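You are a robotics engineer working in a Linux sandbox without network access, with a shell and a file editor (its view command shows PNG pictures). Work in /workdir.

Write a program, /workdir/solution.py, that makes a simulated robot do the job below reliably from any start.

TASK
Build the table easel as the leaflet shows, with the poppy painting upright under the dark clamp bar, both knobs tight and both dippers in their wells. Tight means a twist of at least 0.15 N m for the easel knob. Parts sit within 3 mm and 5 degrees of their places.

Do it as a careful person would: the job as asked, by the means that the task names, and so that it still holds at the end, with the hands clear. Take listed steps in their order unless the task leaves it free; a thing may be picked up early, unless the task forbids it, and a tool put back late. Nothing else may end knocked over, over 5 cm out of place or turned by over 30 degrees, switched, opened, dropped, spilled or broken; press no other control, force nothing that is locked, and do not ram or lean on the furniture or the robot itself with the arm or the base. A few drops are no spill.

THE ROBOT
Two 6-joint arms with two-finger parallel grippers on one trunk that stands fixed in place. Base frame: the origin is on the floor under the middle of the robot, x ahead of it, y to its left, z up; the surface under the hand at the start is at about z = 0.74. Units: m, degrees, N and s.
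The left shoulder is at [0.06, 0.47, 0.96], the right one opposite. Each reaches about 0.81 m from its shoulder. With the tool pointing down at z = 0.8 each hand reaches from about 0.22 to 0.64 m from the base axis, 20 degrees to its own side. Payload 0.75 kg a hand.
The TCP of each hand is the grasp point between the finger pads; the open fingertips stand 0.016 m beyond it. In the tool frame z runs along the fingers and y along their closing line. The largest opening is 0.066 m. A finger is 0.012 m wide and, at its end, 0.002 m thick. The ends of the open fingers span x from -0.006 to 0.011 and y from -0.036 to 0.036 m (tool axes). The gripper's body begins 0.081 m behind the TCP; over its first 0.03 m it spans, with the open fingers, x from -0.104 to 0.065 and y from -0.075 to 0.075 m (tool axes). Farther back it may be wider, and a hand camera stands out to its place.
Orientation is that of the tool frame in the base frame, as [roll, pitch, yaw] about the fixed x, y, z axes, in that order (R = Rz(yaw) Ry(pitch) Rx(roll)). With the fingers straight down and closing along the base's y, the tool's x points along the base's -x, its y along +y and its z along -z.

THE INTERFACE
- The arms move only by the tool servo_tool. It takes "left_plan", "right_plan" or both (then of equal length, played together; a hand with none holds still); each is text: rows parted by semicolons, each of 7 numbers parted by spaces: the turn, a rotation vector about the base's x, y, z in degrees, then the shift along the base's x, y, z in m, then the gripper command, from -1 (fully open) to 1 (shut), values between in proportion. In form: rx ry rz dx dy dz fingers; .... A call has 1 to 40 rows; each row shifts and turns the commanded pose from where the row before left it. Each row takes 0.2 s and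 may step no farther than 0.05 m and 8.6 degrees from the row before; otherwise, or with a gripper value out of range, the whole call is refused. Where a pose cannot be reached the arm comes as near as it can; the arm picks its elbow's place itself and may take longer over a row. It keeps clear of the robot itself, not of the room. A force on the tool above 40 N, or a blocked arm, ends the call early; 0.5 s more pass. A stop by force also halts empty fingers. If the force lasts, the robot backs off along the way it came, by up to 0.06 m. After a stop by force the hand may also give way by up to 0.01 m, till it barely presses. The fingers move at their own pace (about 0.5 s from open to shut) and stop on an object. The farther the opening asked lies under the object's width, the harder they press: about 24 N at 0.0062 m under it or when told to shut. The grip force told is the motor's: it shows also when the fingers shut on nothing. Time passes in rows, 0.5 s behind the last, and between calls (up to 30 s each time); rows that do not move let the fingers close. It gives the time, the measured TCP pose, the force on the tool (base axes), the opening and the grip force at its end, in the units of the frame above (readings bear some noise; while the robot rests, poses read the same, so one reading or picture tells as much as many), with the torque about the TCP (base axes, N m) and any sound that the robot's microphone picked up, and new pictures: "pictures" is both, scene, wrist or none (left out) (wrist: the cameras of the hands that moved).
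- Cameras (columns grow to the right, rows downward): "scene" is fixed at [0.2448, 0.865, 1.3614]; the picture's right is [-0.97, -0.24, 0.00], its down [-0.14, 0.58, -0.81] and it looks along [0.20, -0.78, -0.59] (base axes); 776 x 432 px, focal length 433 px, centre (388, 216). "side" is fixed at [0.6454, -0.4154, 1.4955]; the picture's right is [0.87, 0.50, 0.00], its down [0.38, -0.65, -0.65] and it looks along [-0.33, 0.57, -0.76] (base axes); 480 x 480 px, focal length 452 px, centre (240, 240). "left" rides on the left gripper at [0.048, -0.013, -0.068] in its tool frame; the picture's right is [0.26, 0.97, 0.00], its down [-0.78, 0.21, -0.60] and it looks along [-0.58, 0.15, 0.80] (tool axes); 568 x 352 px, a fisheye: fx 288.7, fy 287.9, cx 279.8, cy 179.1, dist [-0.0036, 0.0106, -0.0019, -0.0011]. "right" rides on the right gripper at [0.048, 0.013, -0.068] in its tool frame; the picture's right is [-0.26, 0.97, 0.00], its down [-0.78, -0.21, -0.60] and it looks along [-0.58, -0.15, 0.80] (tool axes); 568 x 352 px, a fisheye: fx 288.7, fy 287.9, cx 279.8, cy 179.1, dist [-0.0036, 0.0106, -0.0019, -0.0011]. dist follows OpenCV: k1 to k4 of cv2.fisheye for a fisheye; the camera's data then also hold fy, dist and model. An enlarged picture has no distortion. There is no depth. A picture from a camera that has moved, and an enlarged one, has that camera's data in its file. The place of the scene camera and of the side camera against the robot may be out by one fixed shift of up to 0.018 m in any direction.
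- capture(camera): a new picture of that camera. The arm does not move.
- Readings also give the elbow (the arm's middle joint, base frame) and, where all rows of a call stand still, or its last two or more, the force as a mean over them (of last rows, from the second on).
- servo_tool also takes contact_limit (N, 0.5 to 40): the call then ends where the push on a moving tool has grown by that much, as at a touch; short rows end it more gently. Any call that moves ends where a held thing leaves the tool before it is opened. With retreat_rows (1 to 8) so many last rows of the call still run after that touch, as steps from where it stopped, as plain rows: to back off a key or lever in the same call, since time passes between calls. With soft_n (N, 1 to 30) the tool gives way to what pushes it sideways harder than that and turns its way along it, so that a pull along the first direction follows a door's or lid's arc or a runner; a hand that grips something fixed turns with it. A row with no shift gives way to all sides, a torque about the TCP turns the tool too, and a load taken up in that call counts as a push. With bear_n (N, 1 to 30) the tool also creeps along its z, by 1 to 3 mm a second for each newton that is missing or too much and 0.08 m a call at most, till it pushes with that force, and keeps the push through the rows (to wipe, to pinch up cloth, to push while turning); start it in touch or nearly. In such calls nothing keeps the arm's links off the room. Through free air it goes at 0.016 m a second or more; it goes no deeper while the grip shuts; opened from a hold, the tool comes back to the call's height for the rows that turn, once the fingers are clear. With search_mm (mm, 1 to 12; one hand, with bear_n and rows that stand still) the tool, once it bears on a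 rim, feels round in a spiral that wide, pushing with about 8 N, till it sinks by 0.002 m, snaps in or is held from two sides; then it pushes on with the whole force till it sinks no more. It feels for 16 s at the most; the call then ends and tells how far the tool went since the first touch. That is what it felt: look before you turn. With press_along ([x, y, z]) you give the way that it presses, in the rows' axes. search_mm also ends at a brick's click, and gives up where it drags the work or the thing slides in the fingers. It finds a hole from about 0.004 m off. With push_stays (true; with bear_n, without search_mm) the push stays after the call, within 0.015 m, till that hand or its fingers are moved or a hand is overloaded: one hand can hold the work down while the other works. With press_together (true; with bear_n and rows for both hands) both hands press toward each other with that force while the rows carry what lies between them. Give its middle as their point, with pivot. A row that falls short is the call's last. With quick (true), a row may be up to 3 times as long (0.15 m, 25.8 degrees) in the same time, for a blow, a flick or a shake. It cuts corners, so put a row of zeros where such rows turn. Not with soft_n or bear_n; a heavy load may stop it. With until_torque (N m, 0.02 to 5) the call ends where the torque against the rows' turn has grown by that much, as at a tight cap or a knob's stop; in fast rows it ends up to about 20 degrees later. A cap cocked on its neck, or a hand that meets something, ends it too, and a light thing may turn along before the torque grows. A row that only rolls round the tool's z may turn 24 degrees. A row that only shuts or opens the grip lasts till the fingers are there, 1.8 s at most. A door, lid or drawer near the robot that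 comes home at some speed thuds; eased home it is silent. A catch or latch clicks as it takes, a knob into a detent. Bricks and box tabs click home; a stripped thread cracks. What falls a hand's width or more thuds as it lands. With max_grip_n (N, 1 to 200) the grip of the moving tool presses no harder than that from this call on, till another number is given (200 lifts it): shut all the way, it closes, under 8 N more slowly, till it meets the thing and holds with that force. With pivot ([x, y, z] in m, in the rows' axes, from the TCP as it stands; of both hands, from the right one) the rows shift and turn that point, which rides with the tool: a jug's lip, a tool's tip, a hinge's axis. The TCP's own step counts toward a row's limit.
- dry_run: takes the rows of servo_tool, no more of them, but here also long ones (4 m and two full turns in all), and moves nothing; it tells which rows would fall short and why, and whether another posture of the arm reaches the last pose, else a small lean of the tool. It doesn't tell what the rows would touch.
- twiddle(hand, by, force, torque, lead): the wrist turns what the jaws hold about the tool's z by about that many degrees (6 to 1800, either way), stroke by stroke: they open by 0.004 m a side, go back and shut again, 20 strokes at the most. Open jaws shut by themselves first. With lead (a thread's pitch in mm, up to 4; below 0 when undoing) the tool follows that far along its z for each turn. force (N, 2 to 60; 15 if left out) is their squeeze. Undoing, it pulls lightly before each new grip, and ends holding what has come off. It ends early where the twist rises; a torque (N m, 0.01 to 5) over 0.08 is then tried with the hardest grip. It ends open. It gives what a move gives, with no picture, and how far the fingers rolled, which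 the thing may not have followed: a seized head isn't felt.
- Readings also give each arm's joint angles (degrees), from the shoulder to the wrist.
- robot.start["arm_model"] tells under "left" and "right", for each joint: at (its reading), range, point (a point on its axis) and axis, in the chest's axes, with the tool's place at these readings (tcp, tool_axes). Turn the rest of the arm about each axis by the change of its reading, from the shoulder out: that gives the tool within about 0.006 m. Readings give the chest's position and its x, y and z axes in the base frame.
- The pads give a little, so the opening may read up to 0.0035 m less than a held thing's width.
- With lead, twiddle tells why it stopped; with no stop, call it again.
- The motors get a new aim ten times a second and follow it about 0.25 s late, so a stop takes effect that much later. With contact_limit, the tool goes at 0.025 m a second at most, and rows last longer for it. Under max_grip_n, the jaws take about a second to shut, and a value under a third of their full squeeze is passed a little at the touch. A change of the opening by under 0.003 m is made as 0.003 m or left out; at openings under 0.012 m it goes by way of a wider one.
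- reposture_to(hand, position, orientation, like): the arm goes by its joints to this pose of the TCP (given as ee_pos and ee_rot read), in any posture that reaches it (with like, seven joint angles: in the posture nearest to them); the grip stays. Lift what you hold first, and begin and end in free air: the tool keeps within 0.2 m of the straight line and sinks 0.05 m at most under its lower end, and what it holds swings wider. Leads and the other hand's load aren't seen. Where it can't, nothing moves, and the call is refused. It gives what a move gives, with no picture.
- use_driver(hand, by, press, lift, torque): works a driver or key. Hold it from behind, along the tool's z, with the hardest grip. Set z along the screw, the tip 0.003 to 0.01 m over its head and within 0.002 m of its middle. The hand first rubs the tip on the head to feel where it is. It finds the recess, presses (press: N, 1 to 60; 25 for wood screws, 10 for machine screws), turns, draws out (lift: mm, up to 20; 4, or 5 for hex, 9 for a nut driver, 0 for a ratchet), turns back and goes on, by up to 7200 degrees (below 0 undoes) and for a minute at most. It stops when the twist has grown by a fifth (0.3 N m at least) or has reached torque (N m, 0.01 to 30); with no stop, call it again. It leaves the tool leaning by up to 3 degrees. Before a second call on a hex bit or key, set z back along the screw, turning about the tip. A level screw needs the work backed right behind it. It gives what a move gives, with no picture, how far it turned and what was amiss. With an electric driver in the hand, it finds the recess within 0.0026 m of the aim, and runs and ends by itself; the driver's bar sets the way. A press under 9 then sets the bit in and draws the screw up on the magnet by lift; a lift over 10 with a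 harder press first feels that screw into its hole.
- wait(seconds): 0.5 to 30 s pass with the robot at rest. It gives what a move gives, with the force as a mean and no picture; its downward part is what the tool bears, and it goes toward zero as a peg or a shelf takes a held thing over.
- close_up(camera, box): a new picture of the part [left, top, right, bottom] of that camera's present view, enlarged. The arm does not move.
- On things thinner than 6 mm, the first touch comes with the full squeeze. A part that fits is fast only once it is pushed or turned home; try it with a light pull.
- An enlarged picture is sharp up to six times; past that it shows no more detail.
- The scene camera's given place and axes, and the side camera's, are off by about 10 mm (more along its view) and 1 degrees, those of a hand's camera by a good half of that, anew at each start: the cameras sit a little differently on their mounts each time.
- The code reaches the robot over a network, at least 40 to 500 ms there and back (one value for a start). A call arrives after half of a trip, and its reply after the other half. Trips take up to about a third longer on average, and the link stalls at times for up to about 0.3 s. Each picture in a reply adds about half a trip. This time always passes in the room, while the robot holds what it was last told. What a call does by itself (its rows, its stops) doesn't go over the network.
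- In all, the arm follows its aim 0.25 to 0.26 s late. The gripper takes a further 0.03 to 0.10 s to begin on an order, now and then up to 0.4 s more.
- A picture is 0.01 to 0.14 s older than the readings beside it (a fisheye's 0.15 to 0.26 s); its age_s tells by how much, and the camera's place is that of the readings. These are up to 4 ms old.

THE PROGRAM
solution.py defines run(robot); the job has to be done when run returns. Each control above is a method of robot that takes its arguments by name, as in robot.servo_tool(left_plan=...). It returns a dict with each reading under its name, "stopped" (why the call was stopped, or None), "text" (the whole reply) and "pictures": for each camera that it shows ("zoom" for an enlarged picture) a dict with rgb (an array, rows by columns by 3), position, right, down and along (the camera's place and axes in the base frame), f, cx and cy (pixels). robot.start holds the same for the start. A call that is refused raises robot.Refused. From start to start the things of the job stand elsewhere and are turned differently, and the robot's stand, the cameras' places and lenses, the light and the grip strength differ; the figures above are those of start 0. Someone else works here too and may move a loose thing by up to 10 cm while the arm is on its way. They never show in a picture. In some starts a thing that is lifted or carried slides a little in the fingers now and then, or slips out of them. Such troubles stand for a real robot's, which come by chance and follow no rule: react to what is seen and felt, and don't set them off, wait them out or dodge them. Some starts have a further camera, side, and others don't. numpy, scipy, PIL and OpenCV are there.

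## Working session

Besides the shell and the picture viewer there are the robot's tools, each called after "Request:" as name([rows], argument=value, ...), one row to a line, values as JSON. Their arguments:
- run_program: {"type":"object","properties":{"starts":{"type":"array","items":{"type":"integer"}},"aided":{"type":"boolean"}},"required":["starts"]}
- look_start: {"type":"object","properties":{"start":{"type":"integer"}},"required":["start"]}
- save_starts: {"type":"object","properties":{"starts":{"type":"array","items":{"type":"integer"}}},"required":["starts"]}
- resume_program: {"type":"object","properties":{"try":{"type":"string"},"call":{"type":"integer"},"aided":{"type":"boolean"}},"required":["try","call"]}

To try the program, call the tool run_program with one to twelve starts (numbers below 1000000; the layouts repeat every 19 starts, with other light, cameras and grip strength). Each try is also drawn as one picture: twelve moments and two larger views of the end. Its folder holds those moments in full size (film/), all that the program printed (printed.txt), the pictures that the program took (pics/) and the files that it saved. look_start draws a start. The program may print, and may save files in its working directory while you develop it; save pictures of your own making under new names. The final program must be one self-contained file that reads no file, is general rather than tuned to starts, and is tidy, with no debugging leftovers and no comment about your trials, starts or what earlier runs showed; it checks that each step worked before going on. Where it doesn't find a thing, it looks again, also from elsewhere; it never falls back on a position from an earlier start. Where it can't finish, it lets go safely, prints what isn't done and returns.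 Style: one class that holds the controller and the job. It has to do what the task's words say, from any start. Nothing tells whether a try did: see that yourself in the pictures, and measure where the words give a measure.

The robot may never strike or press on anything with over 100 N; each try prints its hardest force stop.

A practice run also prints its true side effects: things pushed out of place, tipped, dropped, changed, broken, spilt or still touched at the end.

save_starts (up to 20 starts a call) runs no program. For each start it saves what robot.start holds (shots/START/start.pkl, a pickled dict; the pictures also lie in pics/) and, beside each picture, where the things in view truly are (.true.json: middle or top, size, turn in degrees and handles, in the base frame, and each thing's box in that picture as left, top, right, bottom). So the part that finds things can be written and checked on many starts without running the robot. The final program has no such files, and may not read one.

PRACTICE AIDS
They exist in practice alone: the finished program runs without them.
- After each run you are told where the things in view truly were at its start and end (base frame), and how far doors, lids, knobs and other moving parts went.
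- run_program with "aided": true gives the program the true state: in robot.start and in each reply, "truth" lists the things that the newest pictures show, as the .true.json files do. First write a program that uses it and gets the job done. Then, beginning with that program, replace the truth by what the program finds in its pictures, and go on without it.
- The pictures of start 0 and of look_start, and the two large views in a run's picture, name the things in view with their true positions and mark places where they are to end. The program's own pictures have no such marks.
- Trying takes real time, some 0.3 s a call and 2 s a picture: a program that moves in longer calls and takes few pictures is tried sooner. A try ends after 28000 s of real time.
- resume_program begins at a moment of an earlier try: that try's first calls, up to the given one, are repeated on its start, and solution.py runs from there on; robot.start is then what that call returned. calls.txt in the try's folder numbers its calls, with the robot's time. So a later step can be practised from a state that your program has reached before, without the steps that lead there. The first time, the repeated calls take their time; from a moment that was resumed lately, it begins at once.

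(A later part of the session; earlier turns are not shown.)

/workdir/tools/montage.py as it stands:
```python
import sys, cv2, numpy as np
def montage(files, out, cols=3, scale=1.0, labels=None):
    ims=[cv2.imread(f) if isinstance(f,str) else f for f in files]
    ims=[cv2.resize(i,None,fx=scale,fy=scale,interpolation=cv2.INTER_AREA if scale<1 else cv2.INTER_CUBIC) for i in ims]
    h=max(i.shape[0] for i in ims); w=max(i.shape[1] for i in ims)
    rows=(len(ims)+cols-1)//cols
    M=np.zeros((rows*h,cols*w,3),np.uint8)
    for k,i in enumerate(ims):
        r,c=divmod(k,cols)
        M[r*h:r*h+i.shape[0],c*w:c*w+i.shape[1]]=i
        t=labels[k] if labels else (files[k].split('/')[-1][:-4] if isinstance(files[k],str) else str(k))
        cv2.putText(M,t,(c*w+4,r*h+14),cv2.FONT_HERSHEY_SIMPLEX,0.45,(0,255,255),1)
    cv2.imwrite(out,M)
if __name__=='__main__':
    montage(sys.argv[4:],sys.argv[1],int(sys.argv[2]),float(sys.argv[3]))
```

```bash
cd /workdir && cat src/35_parts.py src/40_head.py src/65_planning.py
```

```text
# ---------------------------------------------------------------- how each part is held and where it goes

def pinches(width, cost, x=0., y=0., z=0., facing=(0, 180), tilt=0., depth=12.):
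    """Tool poses in a part's frame, for all combinations of the values. The fingertips reach depth past the
    point and close along the y axis, turned by facing about z; the tool leans by tilt about the closing line."""
    x, y, z, facing, tilt, depth = grid(*map(np.atleast_1d, (x, y, z, facing, tilt, depth)))
    poses = shift(x, y, z) @ turn(Z, facing) @ turn(Y, tilt) @ turn(X, 180) @ shift(-3, 0, depth - 16)
    return Record(poses=poses, widths=np.full(len(x), float(width)), costs=cost(Record(x=x, y=y, z=z, tilt=abs(tilt))) + 0 * x)


def part(*grips, twins=(0,), entry=0., engaged=25., presses=(3, 6, 9), skews=(0,)):
    """Twins are the turns about z that leave a part the same. Entry is the height over its seat at which it starts to
    go in; from engaged on it may be let go. Presses are the depths aimed for below the seat to get it home.
    Skews are the angles by which the fingers may be out of square with it."""
    return Record(**{key: np.concatenate([getattr(g, key) for g in grips]) for key in ('poses', 'widths', 'costs')},
                  twins=turn(Z, twins), entry=entry, engaged=engaged, presses=presses, skews=skews)


def skewed(degrees):
    return shift(z=10) @ turn(X, degrees) @ shift(z=-10)


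def tails(tools):
    """A point behind each tool pose, by which grips are told apart."""
    return tools[..., :3, 3] - 100 * tools[..., :3, 2]


AROUND = np.arange(24) * 15
LEANS = np.arange(-60, 61, 10)
STUD_START = POST_LENGTH - SOCKET_DEPTH
STUD_END = STUD_TIP - SOCKET_DEPTH
CLAMP_LEVEL = LEDGE_THICKNESS + PAINTING_HEIGHT

PARTS = {
    'base': part(pinches(32, lambda g: g.tilt / 100, x=[-POST_X, POST_X], y=-24, z=14, facing=[90, 270], tilt=LEANS, depth=8),
                 pinches(60.8, lambda g: g.tilt / 100, y=-74.6, z=14, tilt=LEANS, depth=8)),
    'post': part(pinches(16, lambda g: abs(g.z - 125) / 100, z=[100, 125, 150, 175], facing=0,
                         tilt=[sign * t for sign in (1, -1) for t in range(40, 121, 10)], depth=10),
                 twins=(0, 90, 180, 270), entry=SOCKET_DEPTH),
    'ledge': part(pinches(46.2, lambda g: abs(g.x) / 200, x=[-102, -92, -50, -25, 0, 25, 50, 92, 102], y=-6.9, z=8, tilt=LEANS, depth=8),
                  entry=STUD_END),
    'painting': part(pinches(4, lambda g: abs(g.x) / 150, x=np.arange(-45, 46, 15), z=140, tilt=LEANS, depth=10),
                     *(pinches(4, lambda g: .4, x=96 * side, z=[65, 90, 115], facing=facing, depth=7,
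                               tilt=np.arange(30, 111, 10) * side * (1 if facing == 0 else -1))
                       for side, facing in product((1, -1), (0, 180))),
                     entry=10, engaged=5, presses=(2,), skews=(0, -10, 10, -18, 18, -26, 26)),
    'clamp bar': part(pinches(40.2, lambda g: abs(g.x) / 200 + (g.z - 11) / 20, x=np.arange(-84, 85, 21), y=-3.9, z=[11, 17], tilt=LEANS, depth=8),
                      entry=STUD_END - CLAMP_LEVEL, skews=(0, -10, 10, -20, 20)),
    'head rail': part(pinches(24, lambda g: abs(g.x) / 200, x=np.arange(-80, 81, 20), z=8, facing=0, tilt=LEANS, depth=6),
                      twins=(0, 180), entry=STUD_END - STUD_START, engaged=14),
    'knob': part(pinches(27.6, lambda g: g.tilt / 80, z=15, facing=0, tilt=LEANS[2:-2], depth=11.5),
                 pinches(27.6, lambda g: .8, z=12, facing=0, tilt=[-90, -70, -50, -45, -40, 40, 45, 50, 70, 90], depth=6.5),
                 twins=AROUND, entry=STUD_END - STUD_START - HEAD_THICKNESS),
    'dipper': part(pinches(40, lambda g: g.tilt / 100, z=30, facing=0, tilt=LEANS, depth=9), twins=AROUND, entry=12, engaged=7, presses=(3, 6)),
}
SEATS = {
    'post': MAST @ shift([POST_X, -POST_X], 0, -SOCKET_DEPTH),
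    'ledge': MAST[None],
    'painting': MAST @ shift(0, [-11], LEDGE_THICKNESS),
    'clamp bar': MAST @ shift(z=[CLAMP_LEVEL]),
    'head rail': MAST @ shift(z=[STUD_START]),
    'knob': MAST @ shift([POST_X, -POST_X], 0, STUD_START + HEAD_THICKNESS),
    'dipper': WELLS,
}
HOSTS = {kind: 'base' if kind in ('post', 'dipper') else 'mast' for kind in SEATS}


# ---------------------------------------------------------------- the job

VIEW_NOISE = spread(.05, .1)
DRIFT = spread(.12, .4)
FITS = .6
MAST_PLAY = spread([.6, .4, .4], .2, MAST[:3, 3])
GRIP_POINT = (3, 0, 8)
SLIDE = spread([.7, 4, .7], [4, .2, 4], GRIP_POINT)
NUDGED, SHOVED = spread([0, 0, .8], [2, 2, 0]), spread([0, 0, 4], [10, 10, 0])
BACK_OFF, LIFT, HOVER, GAP = 50., 45., 18., 10.
TOLERANCE = np.array([5, 5, 5, 3, 3, 3])
GENTLE, FIRM = 9., 200.
HANDOVER_COST, RELAY_COST = 1.3, 2.5
THREAD_RISE, THREAD_TURN, FIRST_STROKE, TIGHT = 6., 2160., 60., .2
THREAD_START = shift(z=THREAD_RISE - 2)
FURNITURE = np.concatenate([bulk(-300, 172, -900, 900, 0, 858).solids, bulk(170, 1100, -1200, 900, 0, TABLE_HEIGHT).solids])
FLOOR = np.array(bulk(-400, 400, -400, 400, -20, 0).solids)
LOW_AIR = np.array(bulk(170, 1100, -900, 900, 0, TABLE_HEIGHT + 180).solids)
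SOUGHT = (*BOARDS, 'painting', 'ledge', 'clamp bar', 'post 1', 'post 2', 'head rail', 'dipper 1', 'dipper 2', 'knob 1', 'knob 2')


def require(condition, complaint):
    if not condition:
        raise RuntimeError(complaint)


class EaselBuilder:
    """Holds what is believed about the scene, the control of the arms and the steps of the job."""

    def __init__(self, robot):
        self.robot = robot
        self.random = np.random.default_rng(0)
        self.frames, self.covariance = {}, np.zeros((0, 0))
        self.lost, self.turned, self.tried = set(), {}, defaultdict(list)
        self.arms, self.lenses, self.tints = {}, dict(robot.start['pictures']), {}
        self.keep_out, self.areas, self.site = FURNITURE, None, None
        self.add('table', None, shift(z=TABLE_HEIGHT), spread([.1, .1, 0], [0, 0, 2]))
        for hand in HANDS:
            start = read_pose(robot.start, hand)
            read = read_joints(robot.start, hand)
            self.arms[hand] = Record(offsets=np.zeros(6), read=read, aim=read + dead_band(hand, read)[0], load=None,
                                     made_good=np.zeros(6), marks=None, skewed=None, width=0., opening=FULL_OPENING, asked=FULL_OPENING)
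            self.add(hand + ' shoulder', None, SHOULDER[hand], spread(.4, 5))
            self.add(hand + ' flange', hand + ' shoulder', np.eye(4), spread(1.2, 2.5))
            self.add(hand + ' drift', hand + ' flange', np.eye(4), DRIFT)
            self.add(hand, hand + ' drift', np.eye(4), spread(.3, 1), hand + ' palm')
            self.add(hand + ' camera', hand, inverse(start) @ camera_pose(self.lenses[hand]), spread(.5, 4))
            for finger_name in ('finger+', 'finger-'):
                self.add(f'{hand} {finger_name}', hand, np.eye(4), spread(0, [0, .2, 0]), finger_name)
        self.fixed_cameras = [name for name in self.lenses if name not in HANDS]
        for name in self.fixed_cameras:
            self.add(name + ' camera', None, camera_pose(self.lenses[name]), spread(.8, [12, 12, 18]))
        self.note(robot.start)

    # ------------------------------------------------------------ planning grips

    def scenery(self, but=()):
        """Everything but the arms, their loads and the named things."""
        return self.obstacles([*but, *(name for hand in HANDS for name in self.own_frames(hand))])

    def reach_for(self, hand, tools):
        """How easily the arm makes each run of tool poses (first axis): at most 1, and 0 if it can't."""
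        q, margin = self.postures(hand, tools)
        return np.sqrt(np.clip(np.minimum(margin.min(0), 70 - np.abs(np.diff(q, axis=0)).max((0, -1))) / 40, 0, 1))

    def room_for(self, hand, tools, openings, fixed, wanted=True):
        """How freely the open gripper passes through each run of tool poses: at most 1, and 0 if it can't."""
        room, openings = np.zeros(tools.shape[1:-2]), np.minimum(openings, FULL_OPENING)
        for opening in np.unique(openings):
            chosen = np.broadcast_to(wanted & (openings == opening), room.shape).copy()
            room[chosen] = 1
            for run in tools:
                if chosen.any():
                    gaps = clearance(carried(run[chosen], self.hand_solids(hand, opening)), fixed, 7.)
                    room[chosen] = np.clip((gaps - 1.5) / 5.5, 0, room[chosen])
                    chosen &= room > 0
        return room

    @staticmethod
    def runs(tools, *lifts):
        """The poses that the tool passes as it comes to each of these, and as it moves on by each lift."""
        return np.array([tools @ shift(z=-BACK_OFF), tools @ shift(z=-BACK_OFF / 2), tools, *(shift(*lift) @ tools for lift in lifts)])

    def seat_runs(self, kind, seat, grips):
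        part = PARTS[kind]
        return self.runs(seat @ part.twins[:, None] @ grips, *np.outer([.25, .6, 1], (part.entry + HOVER) * seat[:3, 2]))

    @staticmethod
    def merit(reach, room):
        return np.where((reach > 0) & (room > 0), reach + room / 2, -np.inf)

    def rate(self, hand, tools, openings, fixed):
        """The merit of each run of tool poses: at most 1.5, and minus infinity if it can't be made."""
        reach = self.reach_for(hand, tools)
        room = self.room_for(hand, tools, openings, fixed, reach > 0)
        if room.any():
            forearms = self.arm_solids(hand, self.postures(hand, tools[::2, room > 0])[0])[:, :, -1].swapaxes(0, 1)
            room[room > 0] *= ramp(clearance(forearms, fixed), 10, 30)
        return self.merit(reach, room)

    def rate_taking(self, hand, name, gone=(), place=None):
        """The merit of each skew, twin and grip for taking a thing up. Ways that were tried before count less."""
        kind, place = self.frames[name].kind, self.place(name) if place is None else place
        part, fixed = PARTS[kind], np.r_[self.scenery([name, *gone]), carried(place, MODELS[kind].solids)]
        tools = place @ part.twins[:, None] @ part.poses
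        worn = sum(.6 * np.exp(-np.linalg.norm(tails(tools) - tail, axis=-1) / 50) for tail in self.tried[name, hand])
        return np.array([self.rate(hand, self.runs(tools @ skewed(skew), LIFT * Z), part.widths + GAP + abs(skew) / 3, fixed)
                         - abs(skew) / 40 - worn for skew in part.skews])

    def strokes(self, hand, name, seat, grips):
        """How far the hand can turn a knob on its stud clockwise, starting from each twin with each grip."""
        part = PARTS['knob']
        tools = seat @ part.twins[:, None] @ grips
        q = self.postures(hand, tools)[0]
        usable = self.rate(hand, np.array([tools, shift(*THREAD_RISE * seat[:3, 2]) @ tools]), part.widths[0] + GAP, self.scenery([name])) > .9
        linked = usable & np.roll(usable, 1, 0) & (np.abs(q - np.roll(q, 1, 0)).max(-1) < 45)
        return AROUND[1] * np.cumprod([np.roll(linked, k, 0) for k in range(14)], 0).sum(0)

    def plan_strokes(self, name, seat):
        """The hand, the grip and the angles with which a knob is best screwed down."""
        part, plans = PARTS['knob'], []
        for hand in HANDS:
            strokes = self.strokes(hand, name, seat, part.poses)
            middles = (AROUND[:, None] - strokes // 2) // AROUND[1] % len(AROUND)
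            entries = self.rate(hand, self.runs(seat @ part.twins[:, None] @ part.poses), part.widths + GAP, self.scenery([name]))
            merit = np.take_along_axis(entries, middles, 0) / 3 - 2 * part.costs - 150 / np.maximum(strokes, 1)
            twin, grip = np.unravel_index(np.argmax(merit), merit.shape)
            plans.append(Record(hand=hand, grip=part.twins[twin] @ part.poses[grip], stroke=strokes[twin, grip], merit=merit[twin, grip],
                                middle=-((AROUND[twin] - AROUND[middles[twin, grip]]) % 360)))
        best = max(plans, key=lambda plan: plan.merit)
        return best if best.merit > -9 else None

    def rate_seating(self, hand, name, seat, grips, widths):
        """The merit of each twin and grip for bringing a thing down into a seat, given in the world."""
        kind = self.frames[name].kind
        seat = seat @ THREAD_START if kind == 'knob' else seat
        merit = self.rate(hand, self.seat_runs(kind, seat, grips), widths + GAP, self.scenery([name]))
        if kind == 'knob':
            strokes = self.strokes(hand, name, seat, grips)
            return np.where(strokes >= FIRST_STROKE, merit - 40 / np.maximum(strokes, 1), -np.inf)
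        return merit

    def rate_grips(self, hand, name, seat):
        part = PARTS[self.frames[name].kind]
        return self.rate_seating(hand, name, seat, part.poses, part.widths).max(0) - part.costs

    def rate_sites(self, sites):
        """The merit of building the rest with the base at each of these poses."""
        built = np.r_[MODELS['base'].solids, FLOOR]
        total, gone = np.zeros(len(sites)), []
        for kind, seats in SEATS.items():
            part, names, merits = PARTS[kind], self.named(kind, ['table']), []
            takes = [{hand: self.rate_taking(hand, name, gone).max((0, 1)) for hand in HANDS} for name in names]
            bodies = carried(seats, MODELS[kind].solids)
            for k, seat in enumerate(seats):
                tools, puts = self.seat_runs(kind, seat, part.poses), {}
                for hand in HANDS:
                    room = self.room_for(hand, tools, part.widths + GAP, np.concatenate([built, *np.delete(bodies, k, 0)]))
                    reach = np.zeros((len(sites),) + room.shape)
                    reach[:, room > 0] = [self.reach_for(hand, site @ tools[[0, 2, -1]][:, room > 0]) for site in sites]
                    puts[hand] = np.sort(self.merit(reach, room), 1)[:, -6 if kind == 'knob' else -1] - part.costs
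                merits.append([np.max([np.maximum(np.minimum(puts[hand], take[hand] + .3), puts[hand] - HANDOVER_COST * (
                    1 if len(part.twins) < 6 and take[OTHER[hand]].max() > -np.inf else 2.5)).max(1) for hand in HANDS], 0) for take in takes])
            merits = np.maximum(merits, -10)
            total += np.maximum(np.trace(merits), np.trace(merits[::-1]))
            built, gone = np.concatenate([built, *bodies]), gone + names
        return total

    def plan_handover(self, giver, name, grip, width, wanted):
        """Where the giver should hold out a thing and how the other hand should take it, best first.
        Wanted is the merit of each grip for what the taker has to do next."""
        taker, part, body = OTHER[giver], PARTS[self.frames[name].kind], MODELS[self.frames[name].kind].solids
        tools = self.runs(part.twins[:, None] @ part.poses)
        giving = np.concatenate([body, *carried(self.runs(grip), self.hand_solids(giver, min(width + GAP, FULL_OPENING)))])
        room = self.room_for(taker, tools, part.widths + GAP, giving, wanted > -np.inf)
        twins, grips = np.nonzero(room > .6)
        count, fixed = 1500, self.scenery([name])
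        tilts = self.random.uniform(0, 45, count) * self.random.integers(0, 2, count)
        places = (shift(*self.random.uniform([230, -260, 850], [540, 260, 1150], (count, 3)).T) @ turn(Z, self.random.uniform(0, 360, count))
                  @ turn(X, tilts) @ turn(Z, self.random.uniform(0, 360, count)) @ shift(*-body.mean((0, 1))))
        usable = np.flatnonzero(self.reach_for(giver, self.runs(places @ grip)) > .6)
        usable = usable[clearance(np.concatenate([carried(places[usable], giving), self.arm_solids(
            giver, self.postures(giver, places[usable] @ grip)[0])[:, 1:]], 1), fixed) > 25]
        if not len(usable) or not len(grips):
            return
        reach = self.reach_for(taker, places[usable, None] @ tools[::2, None, twins, grips])
        merit = np.where(reach > .6, reach / 2 + wanted[grips] - tilts[usable, None] / 90, -np.inf)
        for _ in range(40):
            m, g = np.unravel_index(np.argmax(merit), merit.shape)
            if merit[m, g] == -np.inf:
                return
            place, run = places[usable[m]], places[usable[m]] @ tools[:, twins[g], grips[g]]
            arms = self.arm_solids(taker, self.postures(taker, run)[0])[:, 1:], self.arm_solids(giver, self.postures(giver, place @ grip)[0])
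            hands = carried(run, self.hand_solids(taker, FULL_OPENING)), carried(place, giving)
            if min(clearance(hands[0], np.r_[fixed, arms[1]]).min(), clearance(arms[0], np.r_[fixed, arms[1], hands[1]]).min()) > 20:
                yield Record(name=name, hand=taker, skew=0, grip=tools[2, twins[g], grips[g]], width=part.widths[grips[g]],
                             place=place, merit=merit[m, g])
                merit[:, g] = -np.inf
            merit[m] = -np.inf

    def plan_passing(self, giver, name, grip, width, puts):
        """The next handover on the way to a grip that can seat the thing: to the other hand, or there and back."""
        taker, part = OTHER[giver], PARTS[self.frames[name].kind]
        plan = next(self.plan_handover(giver, name, grip, width, puts[taker]), None)
        if plan is None and puts[giver].max() > -np.inf:
            outward = np.linalg.norm(tails(part.poses) - tails(grip), axis=1) / 150 - part.costs
            for there in islice(self.plan_handover(giver, name, grip, width, outward), 6):
                back = next(self.plan_handover(taker, name, there.grip, there.width, puts[giver]), None)
                if back:
                    there.merit = back.merit - HANDOVER_COST
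                    return there
        return plan

    def plan_standing(self, hand, name, grip, width, tilts, count=400):
        """Free poses in which the hand can leave a thing, and their merits. Best is a board, far from other parts."""
        body, fixed = MODELS[self.frames[name].kind], self.scenery([name])
        stances = tilts[self.random.integers(len(tilts), size=count)] @ shift(*-body.middle)
        x, y, yaw = self.random.uniform([-1, -1, 0], [1, 1, 360], (count, 3)).T
        stances = shift(z=-carried(stances, body.solids)[..., 2].min((1, 2))) @ turn(Z, yaw) @ stances
        places = np.concatenate([self.place(board) @ shift(100 * x, 135 * y, BOARD_TOP) @ stances for board in BOARDS]
                                + [self.bench() @ shift(150 * x, 135 * y) @ stances])
        places = places[clearance(carried(shift(z=12) @ places, body.solids), fixed) > 9]
        eases = self.rate(hand, self.runs(shift(z=2.5) @ places @ grip, LIFT * Z), width + GAP, fixed)
        places, eases = places[eases > .3], eases[eases > .3]
        parts = np.concatenate([self.solids(other) for other in self.things() if other != name and other not in BOARDS])
        aside = np.abs(apply(inverse(self.bench()), places[:, :3, 3])[:, 0])
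        return places, eases + clearance(carried(places, body.solids), parts, 50.) / 50 + ramp(aside, 140, 200) - 2

    def plan_relay(self, giver, name, grip, width, puts):
        """Where to stand a thing so that it can be taken anew with a grip that can seat it."""
        kind = self.frames[name].kind
        part, rests, relays = PARTS[kind], LOOKS[kind].rests[:None if kind == 'knob' else 1], []
        places, eases = self.plan_standing(giver, name, grip, width, np.concatenate(rests[:, None] @ part.twins))
        if kind == 'painting' or not len(places):
            return None
        eases += places[:, 2, :3] @ rests[0, 2, :3] - 1
        places, eases = places[np.argsort(-eases)[:80]], -np.sort(-eases)[:80]
        tools = self.runs(places[:, None, None] @ part.twins[::len(part.twins) // 12 + 1, None] @ part.poses)[::2]
        hopes = eases + np.max([(self.merit(self.reach_for(hand, tools), 1) + puts[hand]).max((1, 2)) for hand in HANDS], 0)
        for k in np.argsort(-hopes)[:6]:
            again = max((self.rate_taking(hand, name, place=places[k]) + puts[hand]).max() for hand in HANDS)
            relays.append(Record(place=places[k], merit=again + eases[k] - 2))
        best = max(relays, key=lambda relay: relay.merit)
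        return best if best.merit > -np.inf else None

    def ways_to_take(self, names, puts):
        """The best way to take one of the things straight to its goal, and some easy ways that are unlike each other."""
        part, ways, unlike = PARTS[self.frames[names[0]].kind], [], []
        for name, hand in product(names, HANDS):
            takes = self.rate_taking(hand, name) + self.random.uniform(0, .1, len(part.costs))
            for g in np.flatnonzero(takes.max((0, 1)) > -np.inf):
                skew, twin = np.unravel_index(np.argmax(takes[..., g]), takes.shape[:2])
                ways.append(Record(name=name, hand=hand, skew=part.skews[skew], grip=part.twins[twin] @ part.poses[g], width=part.widths[g],
                                   ease=takes[skew, twin, g] - part.costs[g] / 2, merit=takes[skew, twin, g] + puts[hand][g]))
        best = max(ways, key=lambda way: way.merit, default=None)
        while ways and len(unlike) < 8:
            gaps = [min([200] + [np.linalg.norm(tails(way.grip) - tails(other.grip)) for other in unlike]) for way in ways]
            unlike.append(ways.pop(np.argmax([way.ease + gap / 200 for way, gap in zip(ways, gaps)])))
        return best, unlike

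    def plan_detour(self, ways, detour, cost, puts):
        """The best of some ways to take a thing, where its grip has to be changed on the way, or None."""
        plans = [(way, detour(way.hand, way.name, way.grip, way.width, puts)) for way in ways]
        return max((Record(**{**vars(way), 'merit': way.ease + plan.merit - .5 - cost}) for way, plan in plans if plan),
                   key=lambda way: way.merit, default=None)

    def plan_fetch(self, names, seat):
        """Which of the things to take for a seat, with which hand and how."""
        puts = {hand: self.rate_grips(hand, names[0], seat) for hand in HANDS}
        best, ways = self.ways_to_take(names, puts)
        if best is None or max(merits.max() for merits in puts.values()) == -np.inf:
            return None
        for detour, cost, count in ((self.plan_passing, HANDOVER_COST, 8), (self.plan_relay, RELAY_COST, 4)):
            if best.merit < 3 - 2 * cost:
                best = max(best, self.plan_detour(ways[:count], detour, cost, puts) or best, key=lambda way: way.merit)
        return best if best.merit > -np.inf else None
```

```bash
cd /workdir && ls runs/033_start54 | grep -E "v03[0-3]" ; ls runs/033_start54/film; sed -n '312,326p' runs/033_start54/calls.txt | cut -c1-400; cat src/60_motion.py
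```

```text
v0302_right.jpg
v0308_right.jpg
v0310_side.jpg
v0315_right.jpg
v0317_side.jpg
v0324_scene.jpg
v0326_scene.jpg
v0328_scene.jpg
v0330_side.jpg
v0332_side.jpg
v0334_side.jpg
v0337_left.jpg
00_0s.png
01_35s.png
02_93s.png
03_169s.png
04_215s.png
05_312s.png
06_394s.png
07_544s.png
08_678s.png
09_956s.png
10_1120s.png
11_1265s.png
312 525.4 s servo_tool
313 527.1 s servo_tool
314 528.2 s wait
315 528.3 s capture
316 529.5 s wait
317 529.6 s close_up
318 533.7 s servo_tool
319 537.7 s servo_tool
320 538.9 s servo_tool
321 544.0 s servo_tool
322 545.4 s servo_tool
323 546.5 s wait
324 546.6 s close_up
325 548.0 s wait
326 548.1 s close_up
    # ------------------------------------------------------------ planning moves

    def postures(self, hand, tools):
        """The joint angles for tool poses in the world, and the margin (about millimetres) left to the arm's limits."""
        flanges = inverse(self.place(hand + ' shoulder')) @ tools @ self.relative(hand + ' flange', hand)
        q, slack = solve_arm(hand, flanges)
        return q, np.minimum(slack - 8, 3 * joint_room(q - self.arms[hand].offsets))

    def tool_at(self, hand, q):
        return self.place(hand + ' shoulder') @ links(hand, q)[3] @ self.relative(hand, hand + ' flange')

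    def own_frames(self, hand):
        return [name for name in self.frames if hand in self.lineage(name)]

    def hand_solids(self, hand, opening=None):
        """The gripper in the tool's frame: with the given opening and empty, or as it is and with its load."""
        arm = self.arms[hand]
        half = (arm.opening if opening is None else opening) / 2
        parts = [(np.eye(4), hand + ' palm'), (shift(y=half), 'finger+'), (shift(y=-half), 'finger-')]
        if arm.load and opening is None:
            parts.append((self.frames[arm.load].T, self.frames[arm.load].kind))
        return np.concatenate([carried(T, MODELS[kind].solids) for T, kind in parts])

    def obstacles(self, but):
        return np.concatenate([self.all_solids(but), self.keep_out])

    def room(self, hand, q, avoid=None):
        """The clearance of the arm and its load in each posture."""
        moving = np.concatenate([carried(self.tool_at(hand, q), self.hand_solids(hand)), self.arm_solids(hand, q)[:, 1:]], 1)
        fixed = self.obstacles(self.own_frames(hand))
        return clearance(moving, fixed if avoid is None else np.concatenate([fixed, avoid]))

    def swept(self, hand, tools):
        """The room that the arm and its load take in these tool poses."""
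        parts = carried(tools, self.hand_solids(hand)), self.arm_solids(hand, self.postures(hand, tools)[0])
        return np.concatenate(parts, 1).reshape(-1, 8, 3)

    def between(self, hand, start, goal, spacing):
        """Postures from one to the other, so close that no point of the hand moves much more than the spacing."""
        corners = apply(self.tool_at(hand, np.linspace(start, goal, 8)), 130 * np.r_[np.eye(3), -np.eye(3)])
        length = np.linalg.norm(np.diff(corners, axis=0), axis=2).sum(0).max()
        return np.linspace(start, goal, int(max(length / spacing, np.abs(goal - start).max() * 2 / spacing)) + 2)

    def route(self, hand, goal, margin, widening, tilt, direct):
        """Waypoints to the goal that keep a margin to everything; at the ends it may be less, but it has to widen
        from there. A load leans by no more than the tilt beyond what it does at the ends."""
        ends = np.array([self.joints(hand), goal])
        end_room, end_tools = self.room(hand, ends), self.tool_at(hand, ends)
        load = self.arms[hand].load
        up = self.frames[load].T[:3, 2] if load else np.zeros(3)
        lowest = np.cos(min(np.arccos(np.clip(end_tools[:, 2, :3] @ up, -1, 1)).max() + tilt * DEG, np.pi))

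        def allowed(q):
            tools = self.tool_at(hand, q)
            away = np.linalg.norm(tools[:, None, :3, 3] - end_tools[:, :3, 3], axis=2)
            need = np.minimum(margin, (end_room - 2 + widening * away).min(1))
            return (self.room(hand, q) >= need) & (tools[:, 2, :3] @ up >= lowest)

        def passable(start, end):
            q = self.between(hand, start, end, 14)
            return allowed(q[::4]).all() and allowed(q).all()

        if end_room[1] < -1:
            return None
        if direct and passable(*ends):
            return list(ends)
        share = np.clip(self.random.uniform(-.3, 1.3, (400, 1)), 0, 1)
        stray = self.random.normal([0, -.6, -.2, 0, 0, 0], 1, (400, 6)) * self.random.uniform(.3, 1.5, (400, 1))
        vias = ends[0] + share * (ends[1] - ends[0]) + stray * [14, 18, 14, 25, 18, 25]
        vias = vias[(joint_room(vias - self.arms[hand].offsets) > 0) & (vias[:, 2] > 36)]
        vias = vias[np.argsort(np.linalg.norm((vias[:, None] - ends) * [2, 2, 2, 1, 1, .7], axis=2).sum(1))]
        exits, slack = self.postures(hand, np.concatenate([
            shift(z=rise) @ end_tools @ shift(z=-back) for rise, back in ((0, 50), (50, 0), (40, 40), (0, 110), (110, 0), (90, 90))]))
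        vias, trees = np.r_[exits[slack > 0], vias], ([[ends[0]]], [[ends[1]]])
        for via in vias[allowed(vias)][:90]:
            reached = [next((path + [via] for path in tree[:1] + sorted(tree[1:], key=lambda p: np.abs(p[-1] - via).sum())[:2]
                             if passable(path[-1], via)), None) for tree in trees]
            if all(reached):
                return reached[0] + reached[1][-2::-1]
            for tree, path in zip(trees, reached):
                tree += [path] if path else []
        return None

    # ------------------------------------------------------------ moving

    def send(self, hand, aims, touching=False, **options):
        """Plays joint aims as rows. In free air, whatever lag friction does not explain is taken as the aim's own
        error and so made good by the next move. Tells whether all rows ran."""
        arm, complete = self.arms[hand], True
        for start in range(0, len(aims), 40):
            tools = links(hand, np.array([arm.aim, *aims[start:start + 40]]))[3]
            rows = [np.r_[step_between(a, b) / [1, 1, 1, 1000, 1000, 1000], 1 - 2 * arm.asked / FULL_OPENING]
                    for a, b in zip(tools, tools[1:])]
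            plan = '; '.join(' '.join(f'{value:.6f}' for value in row) for row in rows)
            reply = self.note(self.robot.servo_tool(**{hand + '_plan': plan}, **options))
            arm.aim = aims[start:start + 40][-1]
            complete = not reply['stopped'] and 'as far as the arm can' not in reply['text']
            if not complete:
                arm.aim = arm.read + np.mean(dead_band(hand, arm.read), 0)
            self.check_hold(hand)
            if not complete:
                break
        if not touching:
            explained = arm.read + np.clip(arm.aim - arm.read, *dead_band(hand, arm.read))
            arm.aim, arm.made_good = explained, arm.made_good + arm.aim - explained
        return complete

    def follow(self, hand, path, touching=False, **options):
        """Goes through the postures, one a row, with the aim of each joint ahead by its friction."""
        arm, aims = self.arms[hand], []
        path = np.asarray(path) - arm.offsets
        lead = np.clip(arm.aim - arm.read, *dead_band(hand, arm.read))
        ahead = path[np.minimum(np.arange(len(path) - 1) + 3, len(path) - 1)]
        for here, there, change in zip(path, path[1:], ahead - path[:-1]):
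            low, high = dead_band(hand, here)
            before, lead = lead, np.where(change > .05, high, np.where(change < -.05, low, lead))
            if not aims and np.abs(lead - before).max() > .4:
                aims.append(here + lead)
            aims.append(there + lead)
        while True:
            chain = np.array([arm.aim, *aims])
            tools = links(hand, chain)[3]
            steps = np.array([step_between(a, b) for a, b in zip(tools, tools[1:])])
            long = np.flatnonzero((np.linalg.norm(steps[:, :3], axis=1) > 8.4) | (np.linalg.norm(steps[:, 3:], axis=1) > 48))
            if not len(long):
                return self.send(hand, aims, touching, **options)
            aims = list(np.insert(aims, long, (chain[long] + chain[long + 1]) / 2, 0))

    def travel(self, hand, goal):
        """Goes to a posture by a clear route, easing in and out of each leg. If stopped, it goes back and round."""
        for direct in (True, False):
            cares = ((25 if direct else 45, .35, 25), (20, .12, 25), (25, .2, 180), (10, .05, 180))
            waypoints = next(filter(None, (self.route(hand, goal, *care, direct) for care in cares)), None)
            if waypoints is None:
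                return False
            path = [waypoints[0]]
            for start, end in zip(waypoints, waypoints[1:]):
                fine, k = self.between(hand, start, end, 2), 0
                while k < len(fine) - 1:
                    k = min(k + int(min(14 if self.arms[hand].load else 18, 3 + min(k, len(fine) - k) / 2)), len(fine) - 1)
                    path.append(fine[k])
            if self.follow(hand, path + [goal]):
                return True
            reached = np.argmin(np.abs(np.array(path) - self.joints(hand)).max(1))
            self.follow(hand, [self.joints(hand), *path[:max(reached, 1)][:-6:-1]])
        return False

    def move_to(self, hand, tool):
        require(self.travel(hand, self.postures(hand, tool)[0]), f'the {hand} arm found no clear way')

    def glide(self, hand, goal, pace=8., touching=False, **options):
        """Moves the tool along a straight line, by so many millimetres a row."""
        start = self.place(hand)
        step = step_between(start, goal)
        rows = int(max(np.linalg.norm(step[3:]), 3 * np.linalg.norm(step[:3])) / pace) + 1
        path, margin = self.postures(hand, np.array([blend(start, goal, share) for share in np.linspace(0, 1, rows + 1)]))
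        if margin[1:].min() < min(margin[0], -5) - 1 or np.abs(np.diff(path, axis=0)).max() > 45:
            return False
        return self.follow(hand, path, touching, **options)

    def settle(self, hand, name, goal, tolerance, tries=9):
        """Brings the tool, or a thing that it holds, to within a tolerance for each turn and shift of the goal.
        If much lag has to be made good, something is in the way, and the arm stops pushing."""
        arm = self.arms[hand]
        arm.made_good = np.zeros(6)
        for _ in range(tries):
            if np.all(np.abs(untwist(inverse(goal) @ self.place(name))) <= tolerance):
                return True
            if not self.glide(hand, goal @ self.relative(hand, name), 5):
                break
            if np.linalg.norm((links(hand, arm.read + arm.made_good)[3] - links(hand, arm.read)[3])[:3, 3]) > 9:
                arm.aim = arm.aim + arm.made_good
                self.glide(hand, self.place(hand), touching=True)
                break
        return np.all(np.abs(untwist(inverse(goal) @ self.place(name))) <= 2 * np.asarray(tolerance))

    def set_fingers(self, hand, opening, force=FIRM):
        arm = self.arms[hand]
        arm.asked = min(opening, FULL_OPENING)
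        self.send(hand, [arm.aim] * 2, touching=True, max_grip_n=force)

    def park(self, hand, posture=PARKED):
        return np.abs(self.joints(hand) - posture).max() < 5 or self.travel(hand, posture)
```

```bash
cd /workdir && python3 tools/montage.py view/m.png 2 1.0 runs/033_start54/v0315_right.jpg runs/033_start54/v0317_side.jpg runs/033_start54/v0324_scene.jpg runs/033_start54/v0330_side.jpg runs/033_start55/v0319*.jpg runs/033_start55/v0321*.jpg; ls runs/033_start55 | grep -E "v03[12]"; grep -h -B1 -A4 "pick painting.*skew -\?[12]" runs/03[3]_start*/printed.txt runs/02[7-9]_start*/printed.txt | cut -c1-200
```

```text
v0311_right.jpg
v0319_right.jpg
v0321_scene.jpg
v0328_scene.jpg
[305] STEP 9 fitting the painting
[305] pick painting right skew -10 merit 2.65 [  3.  -0. 146.] [ 0.  0. -1.]
[320]       settle right True 4 made good 6.2 [ 0.   0.  -0.2  0.5  0.2  1. ]
[327]   closed [10.  -0.   0.2 -0.5  1.6 -0.8] [ 8.2 -0.2 -0.1 -0.6  1.3 -0.1] 4.7 marks None
[335]   closed [ 8.2 -0.2 -0.1 -0.6  1.3 -0.1] [ 0.1  0.1 -0.  -0.9  0.   1.2] 3.0 marks None
[335]   load meas [ 0.1  0.1 -0.  -0.9  0.   1.2] blur 1.8 3.0
--
[338] STEP 9 fitting the painting
[338] pick painting right skew 18 merit 2.40 [ -4.   0. 145.] [ 0.17 -0.   -0.98]
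[349]       settle right True 4 made good 5.3 [-0.1 -0.1 -0.1 -1.2  0.3  0.4]
[356]   closed [-17.9   0.1   0.2   1.2  -3.4   0.1] [-15.4   0.2  -0.4   1.5  -2.6   0.9] 7.1 marks None
[364]   closed [-15.4   0.2  -0.4   1.5  -2.6   0.9] [-0.3 -0.2 -0.1  1.6 -0.3  2.3] 3.2 marks None
[364]   load meas [-0.3 -0.2 -0.1  1.6 -0.3  2.3] blur 1.4 3.2
--
[363] STEP 9 fitting the painting
[363] pick painting right skew 18 merit 1.49 [ -5.   0. 145.] [ 0.34 -0.   -0.94]
[371]       settle right True 4 made good 8.4 [-0.1  0.1  0.3  0.2 -0.  -0.3]
[384]   closed [-17.8  -0.1  -0.   -0.5  -3.4  -0.9] [-15.2  -0.   -0.7  -0.5  -2.7  -0.6] 7.6 marks 20
[392]   closed [-15.2  -0.   -0.7  -0.5  -2.7  -0.6] [-0.2 -6.3 -0.1  0.2 -0.2  0.7] 3.2 marks None
[392]   load meas [-0.2 -6.3 -0.1  0.2 -0.2  0.7] blur 3.5 3.2
--
[306] STEP 9 fitting the painting
[306] pick painting right skew 10 merit 1.57 [ -5.   0. 145.] [ 0.34 -0.   -0.94]
[323]   closed [-9.9 -0.3 -0.2  0.4 -1.3  0.7] [-9.2 -0.3 -0.5  1.1 -1.7  0.9] 5.0 marks None
[331]   closed [-9.2 -0.3 -0.5  1.1 -1.7  0.9] [-0.2 -0.5 -0.1  1.  -0.1  1.7] 3.0 marks None
[331]   load meas [-0.2 -0.5 -0.1  1.  -0.1  1.7] blur 1.5 3.0
[338]   load meas [-0.  -0.6 -0.1  1.  -0.1  1.8] blur 1.4 3.0
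--
[284] STEP 9 fitting the painting
[284] pick painting right skew -10 merit 0.92 [105.  -0. 118.] [-0.77  0.   -0.64]
[291]       settle right False 3 made good 9.6 [ 0.3 -0.1  0.4 -5.8 -0.9  4.7]
Setback: the fingers could not get round the painting
[308] search []
[308] searched; lost set()
[308] pick painting right skew -10 merit 0.61 [105.  -0.  93.] [-0.77  0.   -0.64]
[316]       settle right True 3 made good 8.5 [ 0.2 -0.   0.4 -0.8 -0.9  1.4]
[327]   closed [10.3 -0.1  0.4 -0.3  0.9  0.6] [ 7.5 -0.1  0.  -0.3  1.3  0.7] 5.1 marks None
[335]   closed [ 7.5 -0.1  0.  -0.3  1.3  0.7] [ 7.4 -0.6 -2.7 -0.7  0.7  3.4] 4.3 marks None
[335]   load meas [ 7.4 -0.6 -2.7 -0.7  0.7  3.4] blur 78.5 4.3
--
[287] STEP 9 fitting the painting
[287] pick painting right skew -10 merit 0.93 [105.  -0. 117.] [-0.87  0.   -0.5 ]
[296]       settle right True 4 made good 11.6 [ 0.2  0.2  0.3 -3.2 -0.4  1.7]
[302]       settle right False 4 made good 14.6 [ 0.3 -0.3  0.4 -6.7 -2.5  4. ]
Setback: the fingers could not get round the painting
[319] search []
[319] searched; lost set()
[319] pick painting right skew 10 merit 0.59 [101.   0. 123.] [-0.77 -0.   -0.64]
[339]   closed [-9.9 -0.  -0.1  0.1 -1.8 -1. ] [-9.8  0.  -0.6  0.9 -1.6 -0.7] 5.3 marks 20
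[347]   closed [-9.8  0.  -0.6  0.9 -1.6 -0.7] [-6.7 -2.5  0.4  1.1 -1.4 -2. ] 4.1 marks 24
[347]   load meas [-6.7 -2.5  0.4  1.1 -1.4 -2. ] blur 82.1 4.1
[354]   load lostmeas [-2.1 -9.9  3.9  8.5 -0.1 13.3] blur 11.3 2.9
--
[298] STEP 9 fitting the painting
[298] pick painting right skew -26 merit 0.04 [  5.  -0. 145.] [-0.34  0.   -0.94]
[306]       settle right True 4 made good 5.6 [ 0.2  0.2 -0.2  1.3 -0.8  0.6]
[317]   closed [26.2 -0.1 -0.3  0.7  3.9  0.4] [25.2  0.2  0.4  0.7  3.9 -0.3] 13.3 marks 22
  !! call 318 servo_tool stopped in row 13 (right hand): the held thing left the tool; the commanded pose is now the measured one []
Setback: the painting slipped out of the fingers
--
[304] STEP 9 fitting the painting
[304] pick painting right skew 26 merit 1.72 [ -4.   0. 145.] [ 0.17 -0.   -0.98]
[316]       settle right True 5 made good 7.1 [ 0.  -0.   0.1 -0.3 -0.8 -1.3]
[321]   closed [-26.    0.1  -0.1   0.3  -3.6   2.3] [-25.3  -0.   -1.1  -0.8  -3.1   3.6] 9.6 marks None
  !! call 322 servo_tool stopped in row 13 (right hand): the held thing left the tool; the commanded pose is now the measured one []
Setback: the painting slipped out of the fingers
--
[261] STEP 9 fitting the painting
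[261] pick painting right skew 18 merit 0.82 [102.   0. 122.] [-0.87 -0.   -0.5 ]
[272]   closed [-17.96  -0.17  -0.15  -0.4   -3.53   0.45] 6.5
[275]   load True [-6.7 -8.9  5.7 -4.5  0.8 -1.6] blur 7.6 4.6
[275] handover right [ -4.   0. 145.] [ 0.17 -0.   -0.98]
[283]   load True [ 0.7 13.8 -0.2 -0.5  4.9  6.9] blur 2.7 3.2
--
[280] STEP 9 fitting the painting
[280] pick painting right skew 26 merit 1.53 [ -5.   0. 145.] [ 0.34 -0.   -0.94]
[293]   closed [-25.88   0.1    0.15  -0.25  -4.22   1.11] 9.4
[296]   load True [-18.4   2.4  -3.8  -5.8  -2.1   3.4] blur 6.0 5.9
[296] handover right [ 98.   0. 124.] [-0.5  -0.   -0.87]
[301]   load True [-0.4 -1.1 -0.2 -1.1  0.4  2.9] blur 2.5 3.0
--
[295] STEP 9 fitting the painting
[295] pick painting right skew -18 merit 0.55 [105.  -0. 117.] [-0.87  0.   -0.5 ]
[304]   closed [18.08 -0.31  0.12 -1.11  3.3  -0.22] 6.7
[307]   load True [ 7.2 -8.4  0.7 -0.2  1.5 -1.9] blur 5.2 4.1
[307] handover right [  2.  -0. 146.] [ 0.17  0.   -0.98]
  !! call 308 servo_tool stopped in row 8 (right hand): the force on the tool passed its limit at 40 N (the readings are from after the stop); the commanded pose is now the measured one []
--
[406] STEP 9 fitting the painting
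[406] pick painting right skew 10 merit 1.19 [102.   0. 122.] [-0.87 -0.   -0.5 ]
[423]   closed [-10.02  -0.06  -0.09  -0.12  -1.42  -0.56] 4.6
[430]   load False [-5.7 -0.1 -0.  -0.1 -1.  -0.5] blur 24.7 3.0
[430] handover right [ -4.   0. 145.] [ 0.17 -0.   -0.98]
[436]   load True [-0.1  1.7 -0.1  2.4  0.4 -0.5] blur 2.6 3.0
--
[314] STEP 9 fitting the painting
[314] pick painting right skew -10 merit 0.98 [105.  -0.  93.] [-0.77  0.   -0.64]
[324]   closed [10.01 -0.2  -0.48  0.38  1.85 -0.78] 4.6
[329]   load True [ 4.7 -2.3 -0.   0.6  0.8 -1.4] blur 1.8 3.6
[329] handover right [ -4.   0. 145.] [ 0.17 -0.   -0.98]
[329]       no travel right [ 1. 55. 51. 53. 72. 76.] [  80.   20.   98.  -60.   22. -111.] [-2. 30.]
--
[336] STEP 9 fitting the painting
[336] pick painting right skew -18 merit 2.06 [ 31.  -0. 147.] [ 0.34  0.   -0.94]
[349]   closed [17.92  0.16  0.13 -0.1   3.54  0.53] 6.7
  !! call 350 servo_tool stopped in row 10 (right hand): the held thing left the tool; the commanded pose is now the measured one []
Setback: the painting slipped out of the fingers
[359]    unregistered scene 359
--
[381] searched; lost set()
[381] pick painting right skew -18 merit 1.75 [ 31.  -0. 147.] [ 0.34  0.   -0.94]
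[395]   closed [18.21 -0.12  0.08 -0.2   2.63  0.79] 6.7
[402]   load True [ 4.6  1.9  0.  -3.2  1.3  2.1] blur 2.3 3.8
[402] handover right [105.  -0. 112.] [-1.  0. -0.]
[408]   load True [-0.2 -4.2 -0.1 -0.3 -0.2  6.6] blur 2.0 2.9
--
[272] STEP 9 fitting the painting
[272] pick painting right skew 26 merit -0.03 [ 14.   0. 147.] [-0.34 -0.   -0.94]
[289]   closed [-26.   -0.2  -0.1  -0.9  -4.    0.4] [-22.5   0.2   1.8  -1.6  -4.5   4.8] 10.1 marks None
[294]   load meas [-19.6   0.2   1.5   3.8  -2.6  23.7] blur 3.4 5.0
[301]   load lostmeas [-19.6   0.2   1.5   3.8  -2.6  23.7] blur 10.8 3.1
[308]   load meas [-19.6   0.2   1.5   3.8  -2.6  23.7] blur 15.0 3.1
```

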